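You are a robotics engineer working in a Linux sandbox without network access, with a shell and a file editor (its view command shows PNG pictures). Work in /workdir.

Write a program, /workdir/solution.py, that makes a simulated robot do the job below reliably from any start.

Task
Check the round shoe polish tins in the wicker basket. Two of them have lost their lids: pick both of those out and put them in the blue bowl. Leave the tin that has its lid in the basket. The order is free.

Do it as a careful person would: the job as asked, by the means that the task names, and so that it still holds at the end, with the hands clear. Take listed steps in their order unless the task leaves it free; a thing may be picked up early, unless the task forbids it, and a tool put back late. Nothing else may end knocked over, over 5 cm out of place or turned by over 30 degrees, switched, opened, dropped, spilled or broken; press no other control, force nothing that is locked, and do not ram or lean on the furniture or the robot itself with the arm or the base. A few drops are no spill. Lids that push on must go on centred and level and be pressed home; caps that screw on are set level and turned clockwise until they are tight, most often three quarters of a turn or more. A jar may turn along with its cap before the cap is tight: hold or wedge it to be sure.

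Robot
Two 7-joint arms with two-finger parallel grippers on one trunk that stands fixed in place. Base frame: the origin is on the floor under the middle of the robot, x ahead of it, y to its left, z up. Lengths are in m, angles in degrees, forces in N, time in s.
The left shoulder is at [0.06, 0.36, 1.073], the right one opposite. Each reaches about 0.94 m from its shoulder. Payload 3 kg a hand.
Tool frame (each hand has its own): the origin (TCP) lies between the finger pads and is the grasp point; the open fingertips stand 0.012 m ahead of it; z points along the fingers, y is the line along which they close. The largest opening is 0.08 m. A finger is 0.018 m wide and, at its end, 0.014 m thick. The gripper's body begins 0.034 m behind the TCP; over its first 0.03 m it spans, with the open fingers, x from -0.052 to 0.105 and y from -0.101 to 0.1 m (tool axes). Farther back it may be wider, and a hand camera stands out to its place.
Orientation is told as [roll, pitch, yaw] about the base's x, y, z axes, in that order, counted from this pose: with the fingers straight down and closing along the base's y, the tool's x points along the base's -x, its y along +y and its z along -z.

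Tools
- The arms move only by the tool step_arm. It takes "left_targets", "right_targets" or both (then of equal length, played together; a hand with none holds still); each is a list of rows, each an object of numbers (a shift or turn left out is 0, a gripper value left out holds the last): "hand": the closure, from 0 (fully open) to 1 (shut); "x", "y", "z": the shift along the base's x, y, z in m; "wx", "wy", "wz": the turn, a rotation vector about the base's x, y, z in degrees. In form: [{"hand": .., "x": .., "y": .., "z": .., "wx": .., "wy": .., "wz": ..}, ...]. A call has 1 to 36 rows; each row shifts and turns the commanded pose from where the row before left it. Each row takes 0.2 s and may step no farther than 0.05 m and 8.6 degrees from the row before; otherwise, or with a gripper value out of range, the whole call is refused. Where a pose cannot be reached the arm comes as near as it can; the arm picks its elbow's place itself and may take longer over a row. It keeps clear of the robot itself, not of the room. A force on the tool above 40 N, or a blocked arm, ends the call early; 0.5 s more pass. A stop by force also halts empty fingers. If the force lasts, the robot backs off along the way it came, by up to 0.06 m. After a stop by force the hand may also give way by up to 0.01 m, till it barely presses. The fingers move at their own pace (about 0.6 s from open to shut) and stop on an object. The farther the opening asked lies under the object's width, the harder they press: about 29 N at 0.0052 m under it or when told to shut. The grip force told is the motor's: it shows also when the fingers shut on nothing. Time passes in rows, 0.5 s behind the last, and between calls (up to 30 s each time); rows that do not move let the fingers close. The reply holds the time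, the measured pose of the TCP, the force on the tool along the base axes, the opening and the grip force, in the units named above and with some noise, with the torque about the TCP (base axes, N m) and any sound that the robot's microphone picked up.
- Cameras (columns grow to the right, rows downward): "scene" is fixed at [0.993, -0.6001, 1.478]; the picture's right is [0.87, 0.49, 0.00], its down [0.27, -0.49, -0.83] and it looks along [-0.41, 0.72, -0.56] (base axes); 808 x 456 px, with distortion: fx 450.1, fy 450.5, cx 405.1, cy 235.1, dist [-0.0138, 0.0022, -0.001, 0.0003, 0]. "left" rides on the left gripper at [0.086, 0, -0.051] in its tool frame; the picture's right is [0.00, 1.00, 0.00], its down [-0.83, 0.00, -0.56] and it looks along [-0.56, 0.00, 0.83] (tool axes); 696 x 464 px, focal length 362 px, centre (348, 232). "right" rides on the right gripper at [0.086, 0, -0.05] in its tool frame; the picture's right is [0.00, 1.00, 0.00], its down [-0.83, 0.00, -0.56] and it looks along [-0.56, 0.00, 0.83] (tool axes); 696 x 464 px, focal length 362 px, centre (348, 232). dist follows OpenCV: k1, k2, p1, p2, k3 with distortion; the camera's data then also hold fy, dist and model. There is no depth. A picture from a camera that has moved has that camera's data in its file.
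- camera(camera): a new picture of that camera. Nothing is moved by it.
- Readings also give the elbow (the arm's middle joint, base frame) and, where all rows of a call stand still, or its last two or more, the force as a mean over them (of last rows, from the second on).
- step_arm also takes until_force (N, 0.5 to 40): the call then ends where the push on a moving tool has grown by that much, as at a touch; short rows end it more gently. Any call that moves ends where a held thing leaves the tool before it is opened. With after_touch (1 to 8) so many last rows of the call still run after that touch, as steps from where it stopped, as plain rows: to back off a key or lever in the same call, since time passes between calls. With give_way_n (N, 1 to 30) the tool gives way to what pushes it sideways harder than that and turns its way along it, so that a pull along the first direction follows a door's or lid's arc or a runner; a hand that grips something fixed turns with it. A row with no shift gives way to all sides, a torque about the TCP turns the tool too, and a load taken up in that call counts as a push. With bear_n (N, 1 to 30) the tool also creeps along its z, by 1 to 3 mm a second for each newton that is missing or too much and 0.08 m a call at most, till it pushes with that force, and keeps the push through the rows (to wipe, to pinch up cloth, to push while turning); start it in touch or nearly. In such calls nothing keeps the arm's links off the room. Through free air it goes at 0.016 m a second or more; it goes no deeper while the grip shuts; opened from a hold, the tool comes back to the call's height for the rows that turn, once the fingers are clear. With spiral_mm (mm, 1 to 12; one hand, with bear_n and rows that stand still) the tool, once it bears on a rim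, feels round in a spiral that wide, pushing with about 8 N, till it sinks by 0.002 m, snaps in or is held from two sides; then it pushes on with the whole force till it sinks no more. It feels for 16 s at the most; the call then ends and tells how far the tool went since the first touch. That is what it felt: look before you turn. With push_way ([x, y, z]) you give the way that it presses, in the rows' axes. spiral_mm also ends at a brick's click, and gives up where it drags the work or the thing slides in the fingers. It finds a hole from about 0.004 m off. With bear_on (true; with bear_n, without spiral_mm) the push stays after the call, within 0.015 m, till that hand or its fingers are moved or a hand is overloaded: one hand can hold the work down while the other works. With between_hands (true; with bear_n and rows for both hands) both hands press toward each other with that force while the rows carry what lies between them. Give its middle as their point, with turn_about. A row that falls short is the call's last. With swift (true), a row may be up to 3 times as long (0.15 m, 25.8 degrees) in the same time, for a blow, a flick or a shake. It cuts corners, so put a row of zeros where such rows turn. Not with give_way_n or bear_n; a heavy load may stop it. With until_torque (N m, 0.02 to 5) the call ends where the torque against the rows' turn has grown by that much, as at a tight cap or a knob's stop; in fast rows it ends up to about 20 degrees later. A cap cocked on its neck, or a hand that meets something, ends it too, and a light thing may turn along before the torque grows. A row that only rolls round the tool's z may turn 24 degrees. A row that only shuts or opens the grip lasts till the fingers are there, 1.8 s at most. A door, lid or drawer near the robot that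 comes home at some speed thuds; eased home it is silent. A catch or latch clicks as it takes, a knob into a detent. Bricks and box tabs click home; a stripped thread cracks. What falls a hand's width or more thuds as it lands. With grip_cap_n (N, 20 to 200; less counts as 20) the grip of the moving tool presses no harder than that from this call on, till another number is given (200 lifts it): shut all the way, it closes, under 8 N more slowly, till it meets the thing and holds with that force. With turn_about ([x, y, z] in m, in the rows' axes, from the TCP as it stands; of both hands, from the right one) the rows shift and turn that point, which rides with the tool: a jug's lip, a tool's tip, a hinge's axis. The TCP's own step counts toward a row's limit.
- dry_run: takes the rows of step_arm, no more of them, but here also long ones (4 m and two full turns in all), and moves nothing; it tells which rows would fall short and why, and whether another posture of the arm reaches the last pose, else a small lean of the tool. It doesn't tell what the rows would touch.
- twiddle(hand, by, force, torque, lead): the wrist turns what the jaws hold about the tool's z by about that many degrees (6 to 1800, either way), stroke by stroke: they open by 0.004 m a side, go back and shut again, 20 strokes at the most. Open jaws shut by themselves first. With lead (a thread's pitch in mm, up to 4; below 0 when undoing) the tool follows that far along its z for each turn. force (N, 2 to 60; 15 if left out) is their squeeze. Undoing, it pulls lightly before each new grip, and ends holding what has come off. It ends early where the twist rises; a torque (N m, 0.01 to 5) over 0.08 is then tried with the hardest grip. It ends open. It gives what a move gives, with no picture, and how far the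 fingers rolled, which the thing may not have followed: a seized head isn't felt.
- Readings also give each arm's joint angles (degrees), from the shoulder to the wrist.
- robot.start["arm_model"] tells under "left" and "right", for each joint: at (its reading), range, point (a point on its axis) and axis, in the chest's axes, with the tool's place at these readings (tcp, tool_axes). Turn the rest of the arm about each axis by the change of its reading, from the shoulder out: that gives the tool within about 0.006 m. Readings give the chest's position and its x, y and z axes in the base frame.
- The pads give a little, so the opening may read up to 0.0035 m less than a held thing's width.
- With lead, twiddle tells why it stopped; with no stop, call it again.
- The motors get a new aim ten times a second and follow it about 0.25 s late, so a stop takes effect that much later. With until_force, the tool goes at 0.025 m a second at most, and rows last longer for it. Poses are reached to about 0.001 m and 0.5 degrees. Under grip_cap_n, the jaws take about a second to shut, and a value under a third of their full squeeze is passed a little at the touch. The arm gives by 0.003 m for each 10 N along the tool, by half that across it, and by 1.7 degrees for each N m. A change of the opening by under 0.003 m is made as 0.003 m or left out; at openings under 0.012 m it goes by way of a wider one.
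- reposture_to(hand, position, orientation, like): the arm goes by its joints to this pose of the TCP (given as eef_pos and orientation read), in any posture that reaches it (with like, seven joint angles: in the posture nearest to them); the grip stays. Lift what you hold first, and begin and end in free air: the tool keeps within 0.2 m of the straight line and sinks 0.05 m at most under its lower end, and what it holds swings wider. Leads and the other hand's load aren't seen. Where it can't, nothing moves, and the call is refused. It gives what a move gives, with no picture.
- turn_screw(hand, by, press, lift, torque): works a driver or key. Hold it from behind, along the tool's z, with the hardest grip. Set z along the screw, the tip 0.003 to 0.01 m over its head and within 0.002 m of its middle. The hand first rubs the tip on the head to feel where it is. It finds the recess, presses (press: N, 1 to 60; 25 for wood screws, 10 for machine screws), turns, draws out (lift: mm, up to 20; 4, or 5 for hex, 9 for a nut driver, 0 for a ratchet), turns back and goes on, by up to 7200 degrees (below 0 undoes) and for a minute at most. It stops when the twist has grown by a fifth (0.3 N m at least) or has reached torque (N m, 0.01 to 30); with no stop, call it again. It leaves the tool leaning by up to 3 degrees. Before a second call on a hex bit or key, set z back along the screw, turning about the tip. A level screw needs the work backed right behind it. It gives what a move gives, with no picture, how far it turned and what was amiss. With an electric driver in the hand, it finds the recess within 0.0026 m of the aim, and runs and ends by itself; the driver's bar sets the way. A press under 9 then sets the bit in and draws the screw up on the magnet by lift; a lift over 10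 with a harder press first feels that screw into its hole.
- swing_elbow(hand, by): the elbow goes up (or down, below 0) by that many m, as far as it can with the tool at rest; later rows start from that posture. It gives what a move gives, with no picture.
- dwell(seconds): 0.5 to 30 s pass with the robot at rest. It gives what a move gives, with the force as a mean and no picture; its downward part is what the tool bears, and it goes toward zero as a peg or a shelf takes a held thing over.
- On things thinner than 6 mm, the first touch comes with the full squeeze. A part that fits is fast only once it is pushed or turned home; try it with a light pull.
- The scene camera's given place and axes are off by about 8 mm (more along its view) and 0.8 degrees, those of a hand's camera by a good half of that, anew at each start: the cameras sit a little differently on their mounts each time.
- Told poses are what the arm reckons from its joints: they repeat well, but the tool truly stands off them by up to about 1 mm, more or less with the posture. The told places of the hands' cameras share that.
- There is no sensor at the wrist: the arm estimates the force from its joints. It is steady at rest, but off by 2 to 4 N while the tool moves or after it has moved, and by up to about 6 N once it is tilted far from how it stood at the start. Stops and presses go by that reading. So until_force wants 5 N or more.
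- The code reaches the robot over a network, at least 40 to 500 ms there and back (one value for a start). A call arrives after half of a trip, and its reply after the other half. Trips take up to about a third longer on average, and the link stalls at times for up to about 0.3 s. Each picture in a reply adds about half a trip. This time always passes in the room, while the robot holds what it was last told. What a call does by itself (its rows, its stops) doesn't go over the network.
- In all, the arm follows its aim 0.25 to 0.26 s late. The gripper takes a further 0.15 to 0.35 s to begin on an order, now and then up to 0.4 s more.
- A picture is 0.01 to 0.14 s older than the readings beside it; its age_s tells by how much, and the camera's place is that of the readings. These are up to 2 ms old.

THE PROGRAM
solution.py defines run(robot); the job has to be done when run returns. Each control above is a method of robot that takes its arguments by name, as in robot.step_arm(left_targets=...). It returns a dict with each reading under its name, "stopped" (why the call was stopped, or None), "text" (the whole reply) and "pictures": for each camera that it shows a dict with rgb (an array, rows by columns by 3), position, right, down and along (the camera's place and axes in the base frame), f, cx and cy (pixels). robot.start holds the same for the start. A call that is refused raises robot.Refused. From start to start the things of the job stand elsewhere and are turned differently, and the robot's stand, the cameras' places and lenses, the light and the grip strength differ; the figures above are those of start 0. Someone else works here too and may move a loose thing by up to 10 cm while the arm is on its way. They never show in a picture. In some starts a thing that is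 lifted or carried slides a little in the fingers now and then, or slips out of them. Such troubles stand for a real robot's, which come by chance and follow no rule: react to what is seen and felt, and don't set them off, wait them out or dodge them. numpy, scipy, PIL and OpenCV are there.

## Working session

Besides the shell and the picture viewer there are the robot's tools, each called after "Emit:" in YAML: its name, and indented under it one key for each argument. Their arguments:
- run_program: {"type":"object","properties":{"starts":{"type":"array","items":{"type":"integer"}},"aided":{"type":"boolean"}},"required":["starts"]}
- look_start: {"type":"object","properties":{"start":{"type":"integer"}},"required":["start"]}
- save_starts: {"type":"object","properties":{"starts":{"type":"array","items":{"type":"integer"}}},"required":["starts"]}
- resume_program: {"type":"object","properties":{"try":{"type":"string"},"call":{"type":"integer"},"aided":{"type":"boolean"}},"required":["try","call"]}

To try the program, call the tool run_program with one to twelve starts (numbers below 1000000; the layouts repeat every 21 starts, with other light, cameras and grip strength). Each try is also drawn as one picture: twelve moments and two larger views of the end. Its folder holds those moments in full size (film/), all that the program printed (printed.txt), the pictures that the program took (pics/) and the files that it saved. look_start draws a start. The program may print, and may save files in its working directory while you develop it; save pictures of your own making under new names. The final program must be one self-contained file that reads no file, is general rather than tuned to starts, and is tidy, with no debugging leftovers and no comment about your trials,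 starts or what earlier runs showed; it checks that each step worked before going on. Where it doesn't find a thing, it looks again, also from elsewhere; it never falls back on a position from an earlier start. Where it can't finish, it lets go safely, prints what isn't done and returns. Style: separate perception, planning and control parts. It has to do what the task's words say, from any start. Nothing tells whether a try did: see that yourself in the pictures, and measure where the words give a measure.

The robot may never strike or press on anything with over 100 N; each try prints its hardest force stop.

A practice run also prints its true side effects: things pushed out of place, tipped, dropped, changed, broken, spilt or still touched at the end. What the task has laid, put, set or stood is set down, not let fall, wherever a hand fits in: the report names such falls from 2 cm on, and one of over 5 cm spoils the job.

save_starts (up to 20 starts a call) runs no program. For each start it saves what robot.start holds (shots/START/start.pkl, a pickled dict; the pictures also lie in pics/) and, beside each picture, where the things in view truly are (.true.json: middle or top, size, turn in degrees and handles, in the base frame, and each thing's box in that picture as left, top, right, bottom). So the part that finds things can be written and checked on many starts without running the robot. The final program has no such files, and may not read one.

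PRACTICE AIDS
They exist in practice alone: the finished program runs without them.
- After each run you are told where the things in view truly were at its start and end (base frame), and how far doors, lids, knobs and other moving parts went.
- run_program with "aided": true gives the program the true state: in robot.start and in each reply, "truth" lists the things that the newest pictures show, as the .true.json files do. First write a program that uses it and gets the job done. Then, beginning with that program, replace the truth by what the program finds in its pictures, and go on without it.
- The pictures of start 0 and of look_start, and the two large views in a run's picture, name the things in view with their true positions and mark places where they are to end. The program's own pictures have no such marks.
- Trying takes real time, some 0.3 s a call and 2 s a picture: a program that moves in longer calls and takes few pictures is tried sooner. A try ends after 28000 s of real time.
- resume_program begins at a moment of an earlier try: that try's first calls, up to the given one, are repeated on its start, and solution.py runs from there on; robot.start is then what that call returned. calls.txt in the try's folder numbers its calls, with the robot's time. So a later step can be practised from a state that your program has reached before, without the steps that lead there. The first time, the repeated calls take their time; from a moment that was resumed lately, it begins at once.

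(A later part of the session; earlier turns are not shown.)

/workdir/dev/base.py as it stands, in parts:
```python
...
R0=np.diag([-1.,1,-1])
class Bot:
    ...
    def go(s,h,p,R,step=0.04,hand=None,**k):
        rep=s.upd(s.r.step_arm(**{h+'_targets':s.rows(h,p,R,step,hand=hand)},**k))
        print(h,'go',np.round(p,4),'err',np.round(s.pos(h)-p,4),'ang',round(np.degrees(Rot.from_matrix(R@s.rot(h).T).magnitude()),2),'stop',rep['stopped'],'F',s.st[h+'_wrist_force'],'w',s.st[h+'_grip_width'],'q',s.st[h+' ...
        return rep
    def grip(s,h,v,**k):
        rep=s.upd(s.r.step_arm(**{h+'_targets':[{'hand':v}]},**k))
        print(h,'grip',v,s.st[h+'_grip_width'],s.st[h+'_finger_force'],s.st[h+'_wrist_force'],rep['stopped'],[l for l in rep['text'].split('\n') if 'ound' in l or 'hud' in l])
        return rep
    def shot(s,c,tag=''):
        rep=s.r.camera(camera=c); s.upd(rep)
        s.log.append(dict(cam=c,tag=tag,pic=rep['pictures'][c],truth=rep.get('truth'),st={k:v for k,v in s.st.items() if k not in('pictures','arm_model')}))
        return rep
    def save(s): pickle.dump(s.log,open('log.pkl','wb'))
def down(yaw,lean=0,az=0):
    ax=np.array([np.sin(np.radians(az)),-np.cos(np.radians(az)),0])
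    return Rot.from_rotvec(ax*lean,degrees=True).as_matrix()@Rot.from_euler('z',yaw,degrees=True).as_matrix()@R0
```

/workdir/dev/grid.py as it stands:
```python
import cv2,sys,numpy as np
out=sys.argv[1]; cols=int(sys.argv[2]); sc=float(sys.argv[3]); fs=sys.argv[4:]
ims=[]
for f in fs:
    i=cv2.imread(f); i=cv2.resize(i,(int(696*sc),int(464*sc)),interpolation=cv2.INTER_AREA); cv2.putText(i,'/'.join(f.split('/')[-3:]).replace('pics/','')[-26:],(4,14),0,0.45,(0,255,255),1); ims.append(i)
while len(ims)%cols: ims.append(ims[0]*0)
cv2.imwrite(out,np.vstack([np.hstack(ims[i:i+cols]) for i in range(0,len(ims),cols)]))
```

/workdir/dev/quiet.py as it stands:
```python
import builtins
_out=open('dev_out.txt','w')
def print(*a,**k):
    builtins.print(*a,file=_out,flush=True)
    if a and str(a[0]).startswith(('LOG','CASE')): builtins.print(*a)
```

Emit:
run_program:
  starts: [0,156]
  aided: true

```text
start 0: the program ran to its end; ended at 112 s after 75 calls; force stops 0; side effects: none; picture: runs/008_start0/film.png
truly, at the start (base frame, m): brown shoe polish tin middle [0.806, -0.095, 0.875], turned -90.0 degrees; drip bowl middle [0.777, 0.233, 0.915], turned 155.0 degrees; brown shoe polish tin middle [0.839, -0.17, 0.875], turned -90.0 degrees; black shoe polish tin lid middle [0.783, -0.228, 0.883], turned -90.0 degrees; black shoe polish tin middle [0.783, -0.228, 0.875], turned -90.0 degrees
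truly, at the end (base frame, m): brown shoe polish tin middle [0.781, 0.261, 0.874], turned 35.0 degrees; drip bowl middle [0.778, 0.242, 0.915], turned 156.0 degrees; brown shoe polish tin middle [0.794, 0.258, 0.894], turned -57.0 degrees; black shoe polish tin lid middle [0.783, -0.228, 0.883], turned -90.0 degrees; black shoe polish tin middle [0.783, -0.228, 0.875], turned -90.0 degrees; welcome basket middle [0.821, -0.15, 0.882], turned -90.0 degrees; rechargeable cell middle [1.031, -0.182, 0.871], turned -90.0 degrees; rechargeable cell middle [1.031, -0.229, 0.871], turned -90.0 degrees; rechargeable cell middle [1.031, -0.135, 0.871], turned -90.0 degrees
truly, parts that move: UV steriliser start button slides from 0 (shut) to 2 (open) mm: -0 at the start, -0 to -0 on the way, -0 at the end; battery charger switch turns from -7 (shut) to 7 (open) degrees: -7 at the start, -7 to -7 on the way, -7 at the end; ultrasonic cleaner start button slides from 0 (shut) to 2 (open) mm: -0 at the start, -0 to -0 on the way, -0 at the end; ultrasonic cleaner timer turns from 0 (shut) to 120 (open) degrees: 0 at the start, 0 to 0 on the way, 0 at the end; battery tester spring contact slides from 0 (shut) to 2 (open) mm: -0 at the start, -0 to -0 on the way, -0 at the end
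LOG left grip 0.0194 [1.1, 1.2, 0.3] [0.8, 0.6, 1.2]
LOG taken [0.7503 0.0666 1.0377] [([0.75, 0.043, 1.014], 45), ([0.839, -0.17, 0.875], 0)]
LOG down [0.7769 0.2006 0.9383] [([0.777, 0.201, 0.905], 90), ([0.839, -0.17, 0.875], 0)]
LOG open [([0.777, 0.201, 0.9], 90), ([0.839, -0.17, 0.875], 0)]
LOG after [([0.781, 0.252, 0.874], 0), ([0.839, -0.17, 0.875], 0)] [0.777 0.233 0.915]
LOG left grip 0.0194 [1.9, 2.1, -0.8] [-0.2, -1.3, 1.9]
LOG taken [0.7506 0.0659 1.0381] [([0.75, 0.043, 1.015], 45)]
LOG off left [0.777 0.228 0.939] 0.0126 stopped in row 1 (left hand): the force on the tool changed by as much
LOG down [0.7773 0.228  0.9516] [([0.781, 0.252, 0.874], 0), ([0.777, 0.228, 0.919], 90)]
LOG open [([0.781, 0.252, 0.874], 0), ([0.785, 0.229, 0.92], 90)]
LOG after [([0.781, 0.261, 0.874], 0), ([0.794, 0.258, 0.894], 0)] [0.777 0.233 0.915]

start 156: the program ran to its end; ended at 81 s after 75 calls; force stops 0; side effects: none; picture: runs/008_start156/film.png
truly, at the start (base frame, m): brown shoe polish tin middle [0.715, -0.105, 0.875], turned -90.0 degrees; drip bowl middle [0.685, 0.358, 0.915], turned -54.0 degrees; brown shoe polish tin middle [0.748, -0.18, 0.875], turned -90.0 degrees; black shoe polish tin lid middle [0.692, -0.238, 0.883], turned -90.0 degrees; black shoe polish tin middle [0.692, -0.238, 0.875], turned -90.0 degrees
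truly, at the end (base frame, m): brown shoe polish tin middle [0.692, 0.386, 0.874], turned 41.0 degrees; drip bowl middle [0.687, 0.369, 0.915], turned -52.0 degrees; brown shoe polish tin middle [0.685, 0.388, 0.894], turned -6.0 degrees; black shoe polish tin lid middle [0.692, -0.238, 0.883], turned -90.0 degrees; black shoe polish tin middle [0.692, -0.238, 0.875], turned -90.0 degrees; welcome basket middle [0.73, -0.16, 0.882], turned -90.0 degrees; rechargeable cell middle [0.94, -0.192, 0.871], turned -90.0 degrees; rechargeable cell middle [0.94, -0.239, 0.871], turned -90.0 degrees; rechargeable cell middle [0.94, -0.145, 0.871], turned -90.0 degrees; battery tray middle [0.94, -0.17, 0.866], turned -90.0 degrees; tap aerator middle [0.905, 0.29, 0.872], turned -90.0 degrees; gold ring middle [0.905, 0.34, 0.868], turned -90.0 degrees; rechargeable cell middle [0.94, -0.098, 0.871], turned -90.0 degrees; make-up brush middle [0.897, 0.11, 0.872], turned -2.0 degrees; cleaning tray middle [0.945, 0.19, 0.867], turned -90.0 degrees; shower rose middle [0.97, 0.235, 0.872], turned -90.0 degrees
truly, parts that move: UV steriliser start button slides from 0 (shut) to 2 (open) mm: -0 at the start, -0 to -0 on the way, -0 at the end
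LOG left grip 0.0195 [-1.2, -1.4, 0.4] [-3.5, 0.1, -4.7]
LOG taken [0.6854 0.1904 1.0374] [([0.686, 0.167, 1.015], 45), ([0.748, -0.18, 0.875], 0)]
LOG down [0.6849 0.3262 0.9394] [([0.686, 0.326, 0.907], 89), ([0.748, -0.18, 0.875], 0)]
LOG open [([0.686, 0.326, 0.9], 90), ([0.748, -0.18, 0.875], 0)]
LOG after [([0.69, 0.377, 0.874], 0), ([0.748, -0.18, 0.875], 0)] [0.685 0.358 0.915]
LOG left grip 0.0191 [-1.8, -0.7, 0.4] [-1.4, -0.3, -3.0]
LOG taken [0.6851 0.1917 1.0379] [([0.69, 0.377, 0.874], 0), ([0.687, 0.169, 1.016], 45)]
LOG off left [0.685 0.353 0.939] 0.0121 stopped in row 1 (left hand): the force on the tool changed by as much
LOG down [0.6849 0.3528 0.9511] [([0.69, 0.377, 0.874], 0), ([0.686, 0.353, 0.919], 90)]
LOG open [([0.69, 0.377, 0.874], 0), ([0.69, 0.353, 0.92], 90)]
LOG after [([0.692, 0.386, 0.874], 0), ([0.685, 0.388, 0.894], 0)] [0.685 0.359 0.915]
```

```bash
cd /workdir; python3 - <<'E'
import cv2,numpy as np
rows=[]
for s,c in [(0,'left'),(1,'right'),(5,'left')]:
    i=cv2.imread(f'shots/{s}/pics/000_{c}.png')
    a=cv2.resize(i[330:464,30:240],None,fx=3.5,fy=3.5,interpolation=cv2.INTER_CUBIC); b=cv2.resize(i[330:464,456:666],None,fx=3.5,fy=3.5,interpolation=cv2.INTER_CUBIC)
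    rows.append(np.hstack([a,b]))
im=np.vstack(rows[:2]); im=(255*(im/255.)**0.65).astype(np.uint8)
cv2.imwrite('/tmp/g.jpg',im)
E
P=runs/008_start0/pics; ls $P/*.png | xargs -n1 basename | tr '\n' ' '; python3 dev/grid.py /tmp/h.jpg 3 0.75 $(ls $P/*.png | sed -n '7,8p;10,11p;12p;14,18p' | head -9)
```

```text
000_left.png 000_right.png 000_scene.png 002_right.png 005_right.png 010_right.png 014_right.png 016_left.png 019_left.png 021_scene.png 022_left.png 027_left.png 028_scene.png 033_left.png 035_left.png 038_left.png 040_left.png 044_left.png 048_right.png 050_right.png 055_right.png 059_right.png 062_left.png 064_left.png 066_scene.png 067_left.png 072_left.png 073_scene.png 075_scene.png 078_left.png 081_left.png 083_left.png 086_left.png 089_left.png 
```

View /tmp/g.jpg

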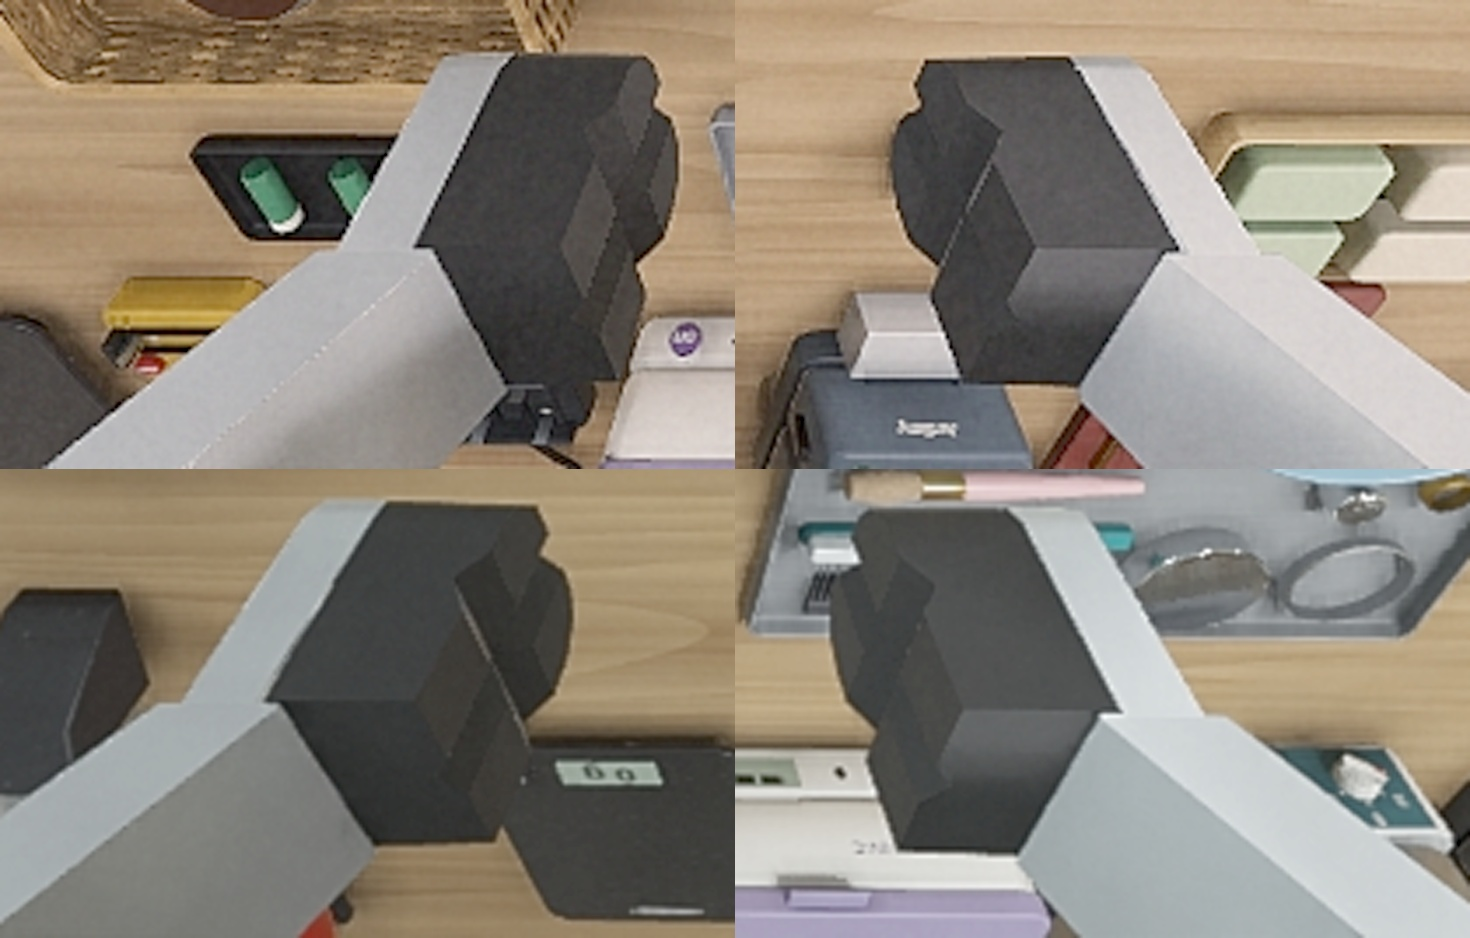

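View /tmp/h.jpg

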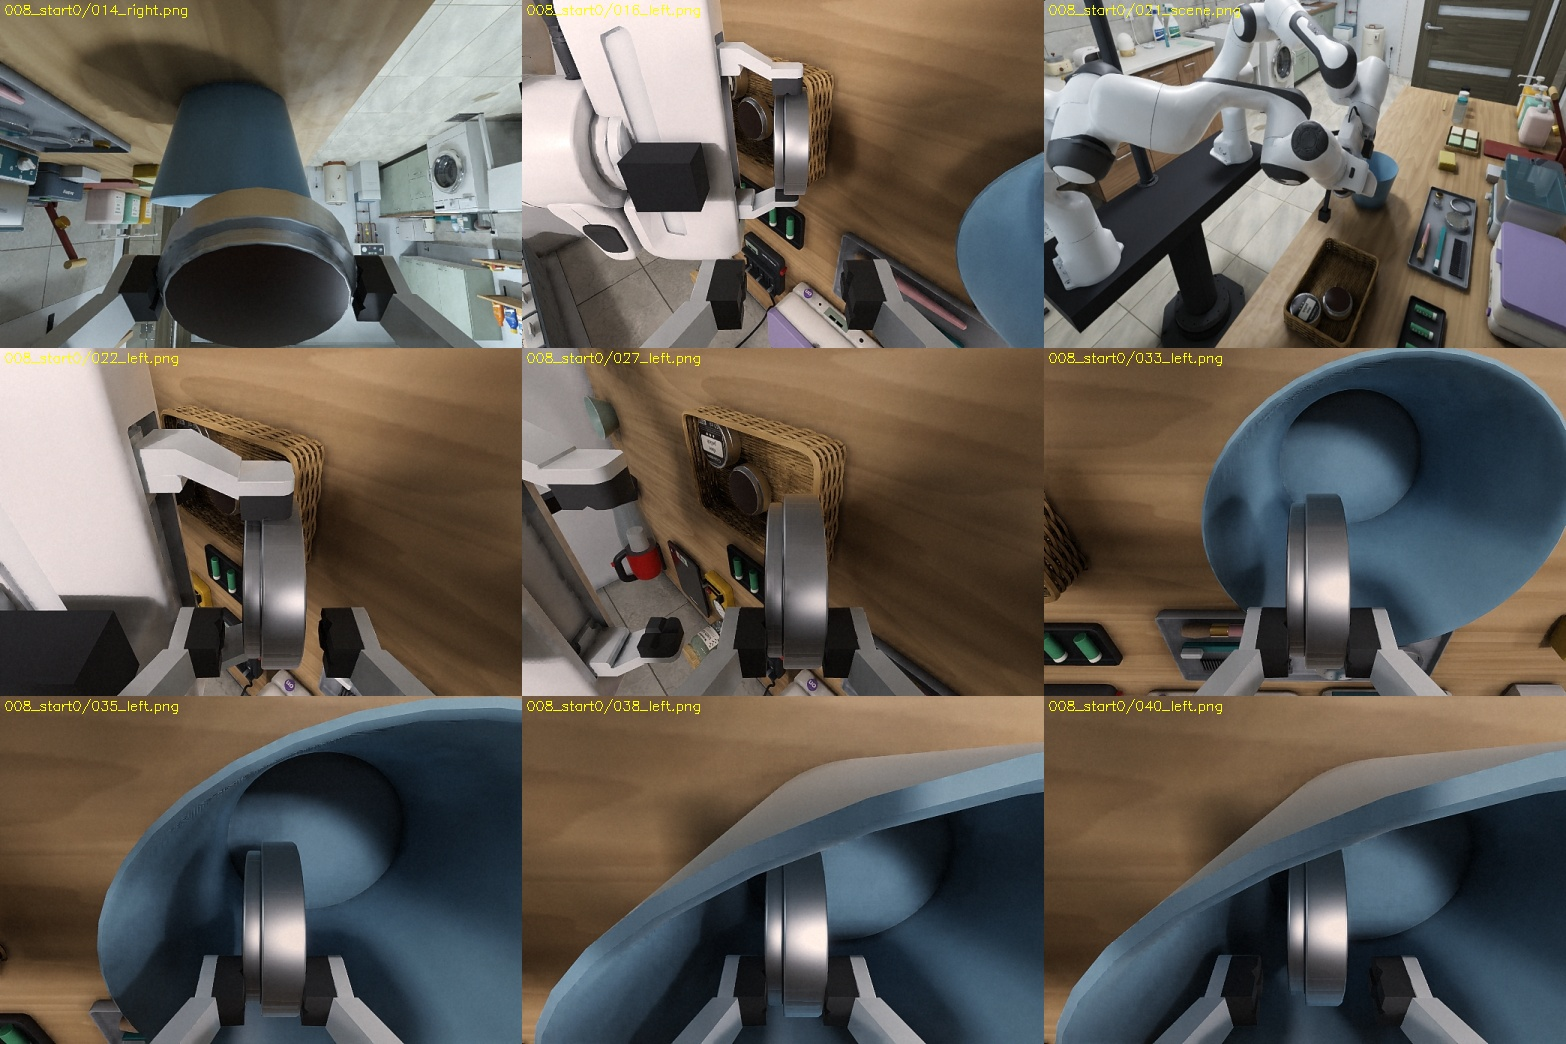

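```bash
cd /workdir; cat > dev/exp6.py <<'E'
def where(rep,name,near):
    c=[t for t in rep['truth'] if t['name']==name]
    return min(c,key=lambda t:np.linalg.norm(np.array(t['centre'])-near)) if c else None
def rx(a): return Rot.from_euler('x',a,degrees=True).as_matrix()
TIN='brown shoe polish tin'
def tins_of(rep): return [(t['centre'],t['tilt']) for t in rep['truth'] if t['name']==TIN]
def run(robot):
    b=Bot(robot); T=robot.start['truth']
    rng=np.random.default_rng(int(robot.start['pictures']['scene']['rgb'].sum()))
    tins=sorted({tuple(t['centre']) for t in T if t['name']==TIN},key=lambda c:-c[1])
    bowl=np.array([t['centre'] for t in T if t['name']=='drip bowl'][0])
    bas=np.array(tins[0])+[0.015,-0.055,0]
    def look(h,p,z,yaw,tag,back=0.04):
        R=down(yaw); b.go(h,[*(np.array(p[:2])+back*R[:2,0]),z],R); return b.shot(h,tag)
    try:
      look('left',bowl,1.12,0,'bowl')
      look('right',bas,1.10,0,'over',0.03)
      look('right',bas,1.05,-60,'over',0.0)
      for k,(t,yaw) in enumerate(zip(tins,[-45,12])):
        t=np.array(t)
        b.go('right',[t[0],t[1],0.97],down(yaw)); b.shot('right','mid')
        b.go('right',[t[0],t[1],0.908],down(yaw)); o=where(b.shot('right','hover'),TIN,t)
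        if np.linalg.norm(o['centre']-t)>0.004: print('LOG moved',o['centre'],t); b.go('right',[t[0],t[1],1.0],down(yaw)); continue
        if b.go('right',[t[0],t[1],t[2]+0.004],down(yaw),until_force=6)['stopped']: b.go('right',[t[0],t[1],1.0],down(yaw)); continue
        b.grip('right',1)
        b.go('right',[t[0],t[1],0.95],down(yaw)); b.shot('right','held')
        mode=rng.choice(['rim','rim','rim','lean']) if k==0 else rng.choice(['rim','in','lean'])
        if mode=='rim':
            p=[min(bas[0],0.76)+rng.uniform(-0.02,0.02),bas[1]+0.116+rng.choice([-1,1,1])*rng.uniform(0.005,0.028),rng.uniform(0.93,0.98)]; R=down(yaw)
        elif mode=='in':
            p=[bas[0]-0.038+rng.uniform(0.03,0.05),bas[1]-0.078+rng.uniform(0.02,0.04),0.94]; R=down(yaw)
        else:
            b.go('right',[t[0],t[1],1.01],down(40)); p=[min(bowl[0],0.75),bowl[1]-0.17,1.015]; R=rx(45)@down(90)
        b.go('right',p,R); b.grip('right',0)
        if mode=='lean': b.go('right',[p[0],p[1]-0.05,1.08],down(40))
        rep=look('right',[min(p[0],0.76),p[1]],1.10,0,'after'); o=where(rep,TIN,p)
        print('LOG',mode,np.round(p,3),o and (o['centre'],o['tilt']))
        if o:
            q=np.array(o['centre']); q[0]=min(q[0],0.78)
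            h='right' if q[1]<0.06 else 'left'
            look(h,q,1.04,rng.uniform(-110,-50),'after',0.0)
            look(h,q,1.03,rng.uniform(20,70),'after',0.0)
            if h=='left': look('left',bowl,1.12,0,'bowl')
      b.go('right',[0.6,-0.3,1.15],down(0))
      look('left',[min(bas[0],0.72),bas[1]+0.15],1.12,-20,'after')
    finally:
        b.save()
E
cat dev/quiet.py dev/base.py dev/exp6.py > solution.py; python3 - <<'E'
import pickle,glob,numpy as np
exec(open('/workdir/dev/base.py').read())
for s in range(6):
    d=pickle.load(open(f'/workdir/shots/{s}/start.pkl','rb'))
    for h in ['left','right']:
        R=Rot.from_euler('xyz',d[h+'_orientation'],degrees=True).as_matrix()@R0; p=d['pictures'][h]
        print(s,h,(R.T@(p['position']-d[h+'_eef_pos'])).round(4),(R.T@p['along']).round(4),(R.T@p['right']).round(4))
E
```

```text
0 left [ 0.087  -0.0008 -0.0505] [-5.627e-01  2.000e-04  8.267e-01] [-1.e-03  1.e+00 -9.e-04]
0 right [ 0.0857  0.0003 -0.0517] [-0.5627  0.0011  0.8267] [ 5.e-04  1.e+00 -9.e-04]
1 left [ 0.0861  0.0005 -0.0505] [-0.5631  0.0016  0.8264] [ 4.0e-04  1.0e+00 -1.7e-03]
1 right [ 0.0864 -0.0003 -0.0514] [-0.5634  0.0018  0.8262] [ 0.0011  1.     -0.0013]
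2 left [ 0.087   0.001  -0.0504] [-5.625e-01  8.000e-04  8.268e-01] [ 3.e-04  1.e+00 -9.e-04]
2 right [ 0.0865 -0.0006 -0.0511] [-0.5618  0.0011  0.8273] [ 1.1e-03  1.0e+00 -6.0e-04]
3 left [ 0.0876 -0.0002 -0.0504] [-5.632e-01 -4.000e-04  8.264e-01] [-2.e-04  1.e+00  4.e-04]
3 right [ 0.0873  0.     -0.0503] [-0.5632 -0.0009  0.8263] [-1.2e-03  1.0e+00  2.0e-04]
4 left [ 0.087   0.0005 -0.0504] [-0.5615 -0.0009  0.8275] [-1.e-03  1.e+00  4.e-04]
4 right [ 0.0857 -0.0004 -0.0515] [-5.623e-01 -4.000e-04  8.270e-01] [-6.e-04  1.e+00  1.e-04]
5 left [ 0.0869  0.0008 -0.0505] [-5.622e-01 -2.000e-04  8.270e-01] [-3.e-04  1.e+00  0.e+00]
5 right [ 0.0862 -0.0004 -0.0516] [-0.5625 -0.0009  0.8268] [-1.e-03  1.e+00  3.e-04]
```

Emit:
run_program:
  starts: [1,2,3,4,5,6,7,8,10,12]
  aided: true

```text
start 1: the program ran to its end; ended at 35 s after 33 calls; force stops 1, the hardest at 40 N; side effects: none; picture: runs/009_start1/film.png
truly, at the start (base frame, m): brown shoe polish tin middle [0.732, -0.145, 0.875], turned -90.0 degrees; drip bowl middle [0.71, 0.133, 0.915], turned 79.0 degrees; brown shoe polish tin middle [0.765, -0.22, 0.875], turned -90.0 degrees; black shoe polish tin lid middle [0.709, -0.278, 0.883], turned -90.0 degrees; black shoe polish tin middle [0.709, -0.278, 0.875], turned -90.0 degrees; welcome basket middle [0.747, -0.2, 0.882], turned -90.0 degrees
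truly, at the end (base frame, m): brown shoe polish tin middle [0.731, -0.145, 0.875], turned -91.0 degrees; drip bowl middle [0.71, 0.133, 0.915], turned 79.0 degrees; brown shoe polish tin middle [0.765, -0.22, 0.875], turned -90.0 degrees; black shoe polish tin lid middle [0.709, -0.278, 0.883], turned -90.0 degrees; black shoe polish tin middle [0.709, -0.278, 0.875], turned -90.0 degrees; welcome basket middle [0.747, -0.2, 0.882], turned -90.0 degrees; make-up brush middle [0.914, 0.07, 0.872], turned -2.0 degrees; rechargeable cell middle [0.957, -0.138, 0.871], turned -90.0 degrees; toothbrush middle [0.957, 0.07, 0.873], turned -90.0 degrees; rechargeable cell middle [0.957, -0.185, 0.871], turned -90.0 degrees; battery tray middle [0.957, -0.21, 0.866], turned -90.0 degrees; rechargeable cell middle [0.957, -0.232, 0.871], turned -90.0 degrees; cleaning tray middle [0.962, 0.15, 0.867], turned -90.0 degrees; comb middle [1.008, 0.065, 0.867], turned -90.0 degrees; rechargeable cell middle [0.957, -0.279, 0.871], turned -90.0 degrees; tap aerator middle [0.922, 0.25, 0.872], turned -90.0 degrees
LOG lean [ 0.71  -0.037  1.015] ([0.731, -0.145, 0.875], 0)

start 2: the program ran to its end; ended at 53 s after 41 calls; force stops 2, the hardest at 43 N; side effects: brown shoe polish tin was dropped, not set down; brown shoe polish tin was dropped, not set down; brown shoe polish tin was let fall 6 cm into its place; brown shoe polish tin was let fall 7 cm into its place; picture: runs/009_start2/film.png
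truly, at the start (base frame, m): brown shoe polish tin middle [0.688, -0.045, 0.875], turned -90.0 degrees; drip bowl middle [0.703, 0.18, 0.915], turned -90.0 degrees; brown shoe polish tin middle [0.721, -0.12, 0.875], turned -90.0 degrees; black shoe polish tin lid middle [0.665, -0.178, 0.883], turned -90.0 degrees; black shoe polish tin middle [0.665, -0.178, 0.875], turned -90.0 degrees; welcome basket middle [0.703, -0.1, 0.882], turned -90.0 degrees
truly, at the end (base frame, m): brown shoe polish tin middle [0.683, -0.016, 0.894], turned -87.0 degrees; drip bowl middle [0.703, 0.18, 0.915], turned -90.0 degrees; brown shoe polish tin middle [0.742, -0.07, 0.875], turned -97.0 degrees; black shoe polish tin lid middle [0.665, -0.178, 0.883], turned -90.0 degrees; welcome basket middle [0.703, -0.1, 0.882], turned -90.0 degrees; black shoe polish tin middle [0.665, -0.178, 0.875], turned -90.0 degrees; make-up brush middle [0.87, 0.17, 0.872], turned -2.0 degrees; rechargeable cell middle [0.913, -0.038, 0.871], turned -90.0 degrees; toothbrush middle [0.913, 0.17, 0.873], turned -90.0 degrees; rechargeable cell middle [0.913, -0.085, 0.871], turned -90.0 degrees; battery tray middle [0.913, -0.11, 0.866], turned -90.0 degrees; rechargeable cell middle [0.913, -0.132, 0.871], turned -90.0 degrees; comb middle [0.964, 0.165, 0.867], turned -90.0 degrees; cleaning tray middle [0.918, 0.25, 0.867], turned -90.0 degrees; rechargeable cell middle [0.913, -0.179, 0.871], turned -90.0 degrees; tap aerator middle [0.878, 0.35, 0.872], turned -90.0 degrees
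LOG rim [ 0.687 -0.005  0.974] ([0.686, -0.009, 0.897], 42)
LOG rim [ 0.692 -0.003  0.964] ([0.683, -0.016, 0.894], 36)

start 3: the program crashed; ended at 40 s after 24 calls; force stops 0; side effects: brown shoe polish tin was dropped, not set down; brown shoe polish tin was let fall 14 cm into its place; picture: runs/009_start3/film.png
truly, at the start (base frame, m): brown shoe polish tin middle [0.697, -0.045, 0.875], turned -90.0 degrees; drip bowl middle [0.719, 0.239, 0.915], turned -91.0 degrees; brown shoe polish tin middle [0.73, -0.12, 0.875], turned -90.0 degrees; black shoe polish tin lid middle [0.674, -0.178, 0.883], turned -90.0 degrees; black shoe polish tin middle [0.674, -0.178, 0.875], turned -90.0 degrees; welcome basket middle [0.712, -0.1, 0.882], turned -90.0 degrees
truly, at the end (base frame, m): 
LOG lean [0.719 0.069 1.015] None
Traceback (most recent call last):
  File "solution.py", line 62, in run
    if np.linalg.norm(o['centre']-t)>0.004: print('LOG moved',o['centre'],t); b.go('right',[t[0],t[1],1.0],down(yaw)); continue
                      ~^^^^^^^^^^
TypeError: 'NoneType' object is not subscriptable

start 4: the program ran to its end; ended at 46 s after 30 calls; force stops 0; side effects: brown shoe polish tin was dropped, not set down; brown shoe polish tin was let fall 6 cm into its place; picture: runs/009_start4/film.png
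truly, at the start (base frame, m): brown shoe polish tin middle [0.7, -0.145, 0.875], turned -90.0 degrees; drip bowl middle [0.739, 0.24, 0.915], turned 86.0 degrees; brown shoe polish tin middle [0.733, -0.22, 0.875], turned -90.0 degrees; black shoe polish tin lid middle [0.677, -0.278, 0.883], turned -90.0 degrees; black shoe polish tin middle [0.677, -0.278, 0.875], turned -90.0 degrees; welcome basket middle [0.715, -0.2, 0.882], turned -90.0 degrees
truly, at the end (base frame, m): brown shoe polish tin middle [0.706, -0.108, 0.897], turned -90.0 degrees; drip bowl middle [0.739, 0.24, 0.915], turned 86.0 degrees; brown shoe polish tin middle [0.752, -0.243, 0.875], turned -88.0 degrees; black shoe polish tin lid middle [0.677, -0.278, 0.883], turned -90.0 degrees; black shoe polish tin middle [0.677, -0.278, 0.875], turned -90.0 degrees; welcome basket middle [0.715, -0.2, 0.882], turned -90.0 degrees; make-up brush middle [0.882, 0.07, 0.872], turned -2.0 degrees; toothbrush middle [0.925, 0.07, 0.873], turned -90.0 degrees; rechargeable cell middle [0.925, -0.138, 0.871], turned -90.0 degrees; rechargeable cell middle [0.925, -0.185, 0.871], turned -90.0 degrees; battery tray middle [0.925, -0.21, 0.866], turned -90.0 degrees; rechargeable cell middle [0.925, -0.232, 0.871], turned -90.0 degrees; comb middle [0.976, 0.065, 0.867], turned -90.0 degrees; cleaning tray middle [0.93, 0.15, 0.867], turned -90.0 degrees; rechargeable cell middle [0.925, -0.279, 0.871], turned -90.0 degrees; tap aerator middle [0.89, 0.25, 0.872], turned -90.0 degrees
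LOG rim [ 0.706 -0.096  0.962] ([0.706, -0.108, 0.897], 44)
LOG moved [0.752, -0.243, 0.875] [ 0.733 -0.22   0.875]

start 5: the program ran to its end; ended at 34 s after 30 calls; force stops 0; side effects: brown shoe polish tin was let fall 5 cm into its place; picture: runs/009_start5/film.png
truly, at the start (base frame, m): brown shoe polish tin middle [0.769, -0.095, 0.875], turned -90.0 degrees; drip bowl middle [0.766, 0.262, 0.915], turned 165.0 degrees; brown shoe polish tin middle [0.802, -0.17, 0.875], turned -90.0 degrees; black shoe polish tin lid middle [0.746, -0.228, 0.883], turned -90.0 degrees; black shoe polish tin middle [0.746, -0.228, 0.875], turned -90.0 degrees; welcome basket middle [0.784, -0.15, 0.882], turned -90.0 degrees
truly, at the end (base frame, m): brown shoe polish tin middle [0.789, -0.073, 0.875], turned -90.0 degrees; drip bowl middle [0.766, 0.262, 0.915], turned 165.0 degrees; brown shoe polish tin middle [0.791, -0.172, 0.875], turned -105.0 degrees; black shoe polish tin lid middle [0.746, -0.228, 0.883], turned -90.0 degrees; welcome basket middle [0.784, -0.15, 0.882], turned -90.0 degrees; black shoe polish tin middle [0.746, -0.228, 0.875], turned -90.0 degrees; make-up brush middle [0.951, 0.12, 0.872], turned -2.0 degrees; rechargeable cell middle [0.994, -0.088, 0.871], turned -90.0 degrees; toothbrush middle [0.994, 0.12, 0.873], turned -90.0 degrees; rechargeable cell middle [0.994, -0.135, 0.871], turned -90.0 degrees; battery tray middle [0.994, -0.16, 0.866], turned -90.0 degrees; rechargeable cell middle [0.994, -0.182, 0.871], turned -90.0 degrees; cleaning tray middle [0.999, 0.2, 0.867], turned -90.0 degrees
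LOG moved [0.789, -0.073, 0.875] [ 0.769 -0.095  0.875]
LOG in [ 0.786 -0.193  0.94 ] ([0.791, -0.172, 0.875], 0)

start 6: the program ran to its end; ended at 55 s after 41 calls; force stops 0; side effects: brown shoe polish tin was dropped, not set down; brown shoe polish tin was let fall 8 cm into its place; picture: runs/009_start6/film.png
truly, at the start (base frame, m): brown shoe polish tin middle [0.696, -0.095, 0.875], turned -90.0 degrees; drip bowl middle [0.726, 0.294, 0.915], turned -108.0 degrees; brown shoe polish tin middle [0.729, -0.17, 0.875], turned -90.0 degrees; black shoe polish tin lid middle [0.673, -0.228, 0.883], turned -90.0 degrees; black shoe polish tin middle [0.673, -0.228, 0.875], turned -90.0 degrees; welcome basket middle [0.711, -0.15, 0.882], turned -90.0 degrees
truly, at the end (base frame, m): brown shoe polish tin middle [0.715, -0.063, 0.895], turned -88.0 degrees; drip bowl middle [0.726, 0.294, 0.915], turned -108.0 degrees; brown shoe polish tin middle [0.712, 0.061, 0.87], turned -147.0 degrees; black shoe polish tin lid middle [0.673, -0.228, 0.883], turned -90.0 degrees; black shoe polish tin middle [0.673, -0.228, 0.875], turned -90.0 degrees; welcome basket middle [0.711, -0.15, 0.882], turned -90.0 degrees; make-up brush middle [0.878, 0.12, 0.872], turned -2.0 degrees; rechargeable cell middle [0.921, -0.088, 0.871], turned -90.0 degrees; toothbrush middle [0.921, 0.12, 0.873], turned -90.0 degrees; rechargeable cell middle [0.921, -0.135, 0.871], turned -90.0 degrees; battery tray middle [0.921, -0.16, 0.866], turned -90.0 degrees; rechargeable cell middle [0.921, -0.182, 0.871], turned -90.0 degrees; comb middle [0.972, 0.115, 0.867], turned -90.0 degrees; cleaning tray middle [0.926, 0.2, 0.867], turned -90.0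 degrees; rechargeable cell middle [0.921, -0.229, 0.871], turned -90.0 degrees; tap aerator middle [0.886, 0.3, 0.872], turned -90.0 degrees
LOG rim [ 0.715 -0.05   0.935] ([0.716, -0.056, 0.898], 45)
LOG rim [ 0.728 -0.014  0.962] ([0.715, -0.063, 0.895], 39)

start 7: the program ran to its end; ended at 51 s after 41 calls; force stops 0; side effects: brown shoe polish tin was let fall 4 cm into its place; brown shoe polish tin was let fall 4 cm into its place; picture: runs/009_start7/film.png
truly, at the start (base frame, m): brown shoe polish tin middle [0.645, -0.145, 0.875], turned -90.0 degrees; drip bowl middle [0.665, 0.192, 0.915], turned 79.0 degrees; brown shoe polish tin middle [0.678, -0.22, 0.875], turned -90.0 degrees; make-up brush middle [0.827, 0.07, 0.872], turned -2.0 degrees; tap aerator middle [0.835, 0.25, 0.872], turned -90.0 degrees; cleaning tray middle [0.875, 0.15, 0.867], turned -90.0 degrees; toothbrush middle [0.87, 0.07, 0.873], turned -90.0 degrees; gold ring middle [0.835, 0.3, 0.868], turned -90.0 degrees; black shoe polish tin lid middle [0.622, -0.278, 0.883], turned -90.0 degrees; shower rose middle [0.9, 0.195, 0.872], turned -90.0 degrees; black shoe polish tin middle [0.622, -0.278, 0.875], turned -90.0 degrees; comb middle [0.92, 0.065, 0.867], turned -90.0 degrees; bangle middle [0.905, 0.28, 0.868], turned -90.0 degrees; welcome basket middle [0.66, -0.2, 0.882], turned -90.0 degrees
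truly, at the end (base frame, m): brown shoe polish tin middle [0.642, -0.065, 0.897], turned -96.0 degrees; drip bowl middle [0.665, 0.192, 0.915], turned 79.0 degrees; brown shoe polish tin middle [0.691, -0.215, 0.875], turned 4.0 degrees; black shoe polish tin lid middle [0.622, -0.278, 0.883], turned -90.0 degrees; black shoe polish tin middle [0.622, -0.278, 0.875], turned -90.0 degrees; welcome basket middle [0.661, -0.2, 0.882], turned -90.0 degrees; make-up brush middle [0.827, 0.07, 0.872], turned -2.0 degrees; rechargeable cell middle [0.87, -0.138, 0.871], turned -90.0 degrees; toothbrush middle [0.87, 0.07, 0.873], turned -90.0 degrees; rechargeable cell middle [0.87, -0.185, 0.871], turned -90.0 degrees; rechargeable cell middle [0.87, -0.279, 0.871], turned -90.0 degrees; rechargeable cell middle [0.87, -0.232, 0.871], turned -90.0 degrees; battery tray middle [0.87, -0.21, 0.866], turned -90.0 degrees; comb middle [0.92, 0.065, 0.867], turned -90.0 degrees; cleaning tray middle [0.875, 0.15, 0.867], turned -90.0 degrees; tap aerator middle [0.835, 0.25, 0.872], turned -90.0 degrees
LOG rim [ 0.641 -0.058  0.945] ([0.642, -0.065, 0.897], 63)
LOG in [ 0.666 -0.255  0.94 ] ([0.691, -0.215, 0.875], 180)

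start 8: the program ran to its end; ended at 42 s after 34 calls; force stops 1, the hardest at 51 N; side effects: brown shoe polish tin was dropped, not set down; brown shoe polish tin was let fall 14 cm into its place; picture: runs/009_start8/film.png
truly, at the start (base frame, m): brown shoe polish tin middle [0.678, -0.095, 0.875], turned -90.0 degrees; drip bowl middle [0.684, 0.259, 0.915], turned 122.0 degrees; brown shoe polish tin middle [0.711, -0.17, 0.875], turned -90.0 degrees; black shoe polish tin lid middle [0.655, -0.228, 0.883], turned -90.0 degrees; black shoe polish tin middle [0.655, -0.228, 0.875], turned -90.0 degrees; welcome basket middle [0.693, -0.15, 0.882], turned -90.0 degrees; rechargeable cell middle [0.903, -0.229, 0.871], turned -90.0 degrees
truly, at the end (base frame, m): brown shoe polish tin middle [0.713, -0.077, 0.875], turned -89.0 degrees; drip bowl middle [0.684, 0.305, 0.915], turned 122.0 degrees; brown shoe polish tin middle [0.692, 0.197, 0.87], turned -19.0 degrees; black shoe polish tin lid middle [0.655, -0.228, 0.883], turned -90.0 degrees; black shoe polish tin middle [0.655, -0.228, 0.875], turned -90.0 degrees; welcome basket middle [0.693, -0.15, 0.882], turned -90.0 degrees; make-up brush middle [0.86, 0.12, 0.872], turned -2.0 degrees; rechargeable cell middle [0.903, -0.088, 0.871], turned -90.0 degrees; toothbrush middle [0.903, 0.12, 0.873], turned -90.0 degrees; rechargeable cell middle [0.903, -0.135, 0.871], turned -90.0 degrees; battery tray middle [0.903, -0.16, 0.866], turned -90.0 degrees; rechargeable cell middle [0.903, -0.182, 0.871], turned -90.0 degrees; comb middle [0.954, 0.115, 0.867], turned -90.0 degrees; cleaning tray middle [0.908, 0.2, 0.867], turned -90.0 degrees; rechargeable cell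 middle [0.903, -0.229, 0.871], turned -90.0 degrees; tap aerator middle [0.868, 0.3, 0.872], turned -90.0 degrees
LOG moved [0.713, -0.077, 0.875] [ 0.678 -0.095  0.875]
LOG lean [0.684 0.089 1.015] ([0.692, 0.197, 0.87], 180)

start 10: the program ran to its end; ended at 36 s after 31 calls; force stops 0; side effects: none; picture: runs/009_start10/film.png
truly, at the start (base frame, m): brown shoe polish tin middle [0.715, -0.109, 0.875], turned -90.0 degrees; drip bowl middle [0.685, 0.148, 0.915], turned -80.0 degrees; brown shoe polish tin middle [0.748, -0.184, 0.875], turned -90.0 degrees; black shoe polish tin lid middle [0.692, -0.242, 0.883], turned -90.0 degrees
truly, at the end (base frame, m): brown shoe polish tin middle [0.714, -0.109, 0.875], turned -90.0 degrees; drip bowl middle [0.685, 0.148, 0.915], turned -80.0 degrees; brown shoe polish tin middle [0.748, -0.184, 0.875], turned -90.0 degrees; black shoe polish tin lid middle [0.692, -0.242, 0.883], turned -90.0 degrees; black shoe polish tin middle [0.692, -0.242, 0.875], turned -90.0 degrees; welcome basket middle [0.73, -0.164, 0.882], turned -90.0 degrees; make-up brush middle [0.897, 0.106, 0.872], turned -2.0 degrees; rechargeable cell middle [0.94, -0.102, 0.871], turned -90.0 degrees; toothbrush middle [0.94, 0.106, 0.873], turned -90.0 degrees; rechargeable cell middle [0.94, -0.149, 0.871], turned -90.0 degrees; battery tray middle [0.94, -0.174, 0.866], turned -90.0 degrees; rechargeable cell middle [0.94, -0.196, 0.871], turned -90.0 degrees; comb middle [0.99, 0.101, 0.867], turned -90.0 degrees; cleaning tray middle [0.945, 0.186, 0.867], turned -90.0 degrees; rechargeable cell middle [0.94, -0.243, 0.871], turned -90.0 degrees; tap aerator middle [0.905, 0.286, 0.872], turned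 -90.0 degrees
truly, parts that move: battery tester spring contact slides from 0 (shut) to 2 (open) mm: -0 at the start, -0 to -0 on the way, -0 at the end
LOG rim [ 0.743 -0.038  0.975] ([0.714, -0.109, 0.875], 0)

start 12: the program ran to its end; ended at 48 s after 33 calls; force stops 0; side effects: brown shoe polish tin was dropped, not set down; brown shoe polish tin was let fall 13 cm into its place; picture: runs/009_start12/film.png
truly, at the start (base frame, m): brown shoe polish tin middle [0.747, -0.095, 0.875], turned -90.0 degrees; drip bowl middle [0.733, 0.118, 0.915], turned -91.0 degrees; brown shoe polish tin middle [0.78, -0.17, 0.875], turned -90.0 degrees; black shoe polish tin lid middle [0.724, -0.228, 0.883], turned -90.0 degrees; black shoe polish tin middle [0.724, -0.228, 0.875], turned -90.0 degrees; welcome basket middle [0.762, -0.15, 0.882], turned -90.0 degrees
truly, at the end (base frame, m): brown shoe polish tin middle [0.729, -0.122, 0.875], turned -45.0 degrees; drip bowl middle [0.733, 0.118, 0.915], turned -91.0 degrees; brown shoe polish tin middle [0.781, -0.171, 0.875], turned -91.0 degrees; black shoe polish tin lid middle [0.724, -0.228, 0.883], turned -90.0 degrees; welcome basket middle [0.762, -0.15, 0.882], turned -90.0 degrees; black shoe polish tin middle [0.724, -0.228, 0.875], turned -90.0 degrees; make-up brush middle [0.929, 0.12, 0.872], turned -2.0 degrees; rechargeable cell middle [0.972, -0.088, 0.871], turned -90.0 degrees; toothbrush middle [0.972, 0.12, 0.873], turned -90.0 degrees; rechargeable cell middle [0.972, -0.135, 0.871], turned -90.0 degrees; battery tray middle [0.972, -0.16, 0.866], turned -90.0 degrees; rechargeable cell middle [0.972, -0.182, 0.871], turned -90.0 degrees; cleaning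 tray middle [0.977, 0.2, 0.867], turned -90.0 degrees; comb middle [1.023, 0.115, 0.867], turned -90.0 degrees
truly, parts that move: battery tester spring contact slides from 0 (shut) to 2 (open) mm: -0 at the start, -0 to -0 on the way, -0 at the end; UV steriliser start button slides from 0 (shut) to 2 (open) mm: -0 at the start, -0 to -0 on the way, -0 at the end; battery charger switch turns from -7 (shut) to 7 (open) degrees: -7 at the start, -7 to -7 on the way, -7 at the end; battery charger spring contact slides from 0 (shut) to 2 (open) mm: -0 at the start, -0 to -0 on the way, -0 at the end
LOG lean [ 0.733 -0.052  1.015] ([0.729, -0.122, 0.875], 180)
```

```bash
cd /workdir; for s in 1 2 8 10; do echo == $s; grep -E "stopped in" runs/009_start$s/dev_out.txt | sed 's/ q \[.*\] t/ t/' | cut -c1-330; done; python3 - <<'E'
import pickle,glob,numpy as np
exec(open('/workdir/dev/base.py').read())
L=pickle.load(open('/workdir/runs/009_start6/log.pkl','rb'))
for l in L[:10]:
    h=l['cam']; d=l['st']; p=l['pic']
    R=Rot.from_euler('xyz',d[h+'_orientation'],degrees=True).as_matrix()@R0
    print(h,l['tag'],(R.T@(p['position']-d[h+'_eef_pos'])).round(4),(R.T@p['along']).round(4),(R.T@p['right']).round(4))
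import cv2
a=cv2.imread('/workdir/runs/009_start3/film.png'); b=cv2.imread('/workdir/runs/009_start1/film.png')
cv2.imwrite('/tmp/g.jpg',np.vstack([a[200:600],b[:600]]))
E
```

```text
== 1
right go [ 0.732 -0.145  1.01 ] err [-0.0007  0.0006 -0.059 ] ang 83.2 stop stopped in row 1 (right hand): the held thing left the tool; the commanded pose is now the measured one F [-1.9, -1.1, -0.9] w 0.0 t 13.1 []
right go [ 0.731 -0.145  1.04 ] err [-0.0575  0.0966  0.0548] ang 82.15 stop stopped in row 3 (right hand): the force on the tool passed its limit at 40 N (the readings are from after the stop) (hand on the other arm); the commanded pose is now the measured one F [-2.6, 0.9, -0.7] w 0.0796 t 24.3 []
right go [ 0.765 -0.22   0.879] err [ 0.0004 -0.0005  0.0175] ang 0.54 stop stopped in row 1 (right hand): the force on the tool changed by as much as was asked; the commanded pose now lies on the row's line, as far along as the tool got F [-1.6, 0.6, 0.2] w 0.0796 t 30.2 []
== 2
right go [ 0.6469 -0.0047  1.1   ] err [ 0.0089 -0.0165 -0.0207] ang 9.72 stop stopped in row 6 (left hand): the force on the tool passed its limit at 43 N (the readings are from after the stop) (hand on the other arm); the commanded pose is now the measured one F [0.9, -1.3, 2.0] w 0.08 t 19.4 []
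right go [ 0.6515 -0.0031  1.1   ] err [ 0.0136 -0.0004 -0.0471] ang 3.93 stop stopped in row 4 (right hand): the force on the tool passed its limit at 40 N (the readings are from after the stop) (hand on the other arm); the commanded pose is now the measured one F [0.8, 0.6, 2.2] w 0.08 t 41.0 []
== 8
left go [0.692 0.197 1.04 ] err [-0.0386  0.0793  0.0811] ang 86.06 stop stopped in row 2 (left hand): the force on the tool passed its limit at 51 N (the readings are from after the stop) (hand on the other arm); the commanded pose is now the measured one F [-1.4, -0.6, -0.4] w 0.0801 t 30.9 []
== 10
right go [ 0.715 -0.109  0.95 ] err [-0.0003  0.0003  0.0008] ang 0.28 stop stopped in row 2 (right hand): the held thing left the tool; the commanded pose is now the measured one F [0.7, -2.3, 0.6] w 0.0401 t 15.6 []
right go [ 0.748 -0.184  0.879] err [-0.0001 -0.0004  0.0182] ang 0.1 stop stopped in row 1 (right hand): the force on the tool changed by as much as was asked; the commanded pose now lies on the row's line, as far along as the tool got F [-0.3, -0.9, 0.7] w 0.08 t 31.3 []
left bowl [ 0.085  -0.0006 -0.0492] [-0.5624  0.0013  0.8268] [ 1.7e-03  1.0e+00 -3.0e-04]
right over [ 0.0867  0.0007 -0.0501] [-5.611e-01  8.000e-04  8.278e-01] [ 0.0015  1.     -0.    ]
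right over [ 0.0866  0.0001 -0.0511] [-5.633e-01 -2.000e-04  8.262e-01] [-1.1000e-03  1.0001e+00 -5.0000e-04]
right mid [ 0.0866 -0.0001 -0.0516] [-0.5632 -0.0011  0.8263] [3.0e-04 1.0e+00 1.6e-03]
right hover [ 0.0867 -0.0001 -0.0514] [-5.631e-01 -8.000e-04  8.264e-01] [8.0e-04 1.0e+00 1.6e-03]
right held [ 0.0864  0.0001 -0.0515] [-5.628e-01  5.000e-04  8.265e-01] [9.e-04 1.e+00 0.e+00]
right after [ 0.0866  0.0007 -0.052 ] [-0.5626 -0.0015  0.8267] [-1.5e-03  1.0e+00  9.0e-04]
right after [ 0.0865 -0.0003 -0.0515] [-5.624e-01  8.000e-04  8.269e-01] [2.5e-03 1.0e+00 7.0e-04]
right after [ 0.0864  0.     -0.0516] [-5.625e-01  4.000e-04  8.268e-01] [-7.e-04  1.e+00 -9.e-04]
right mid [ 0.0863  0.0005 -0.0514] [-5.625e-01 -6.000e-04  8.268e-01] [0.0029 1.     0.0026]
```

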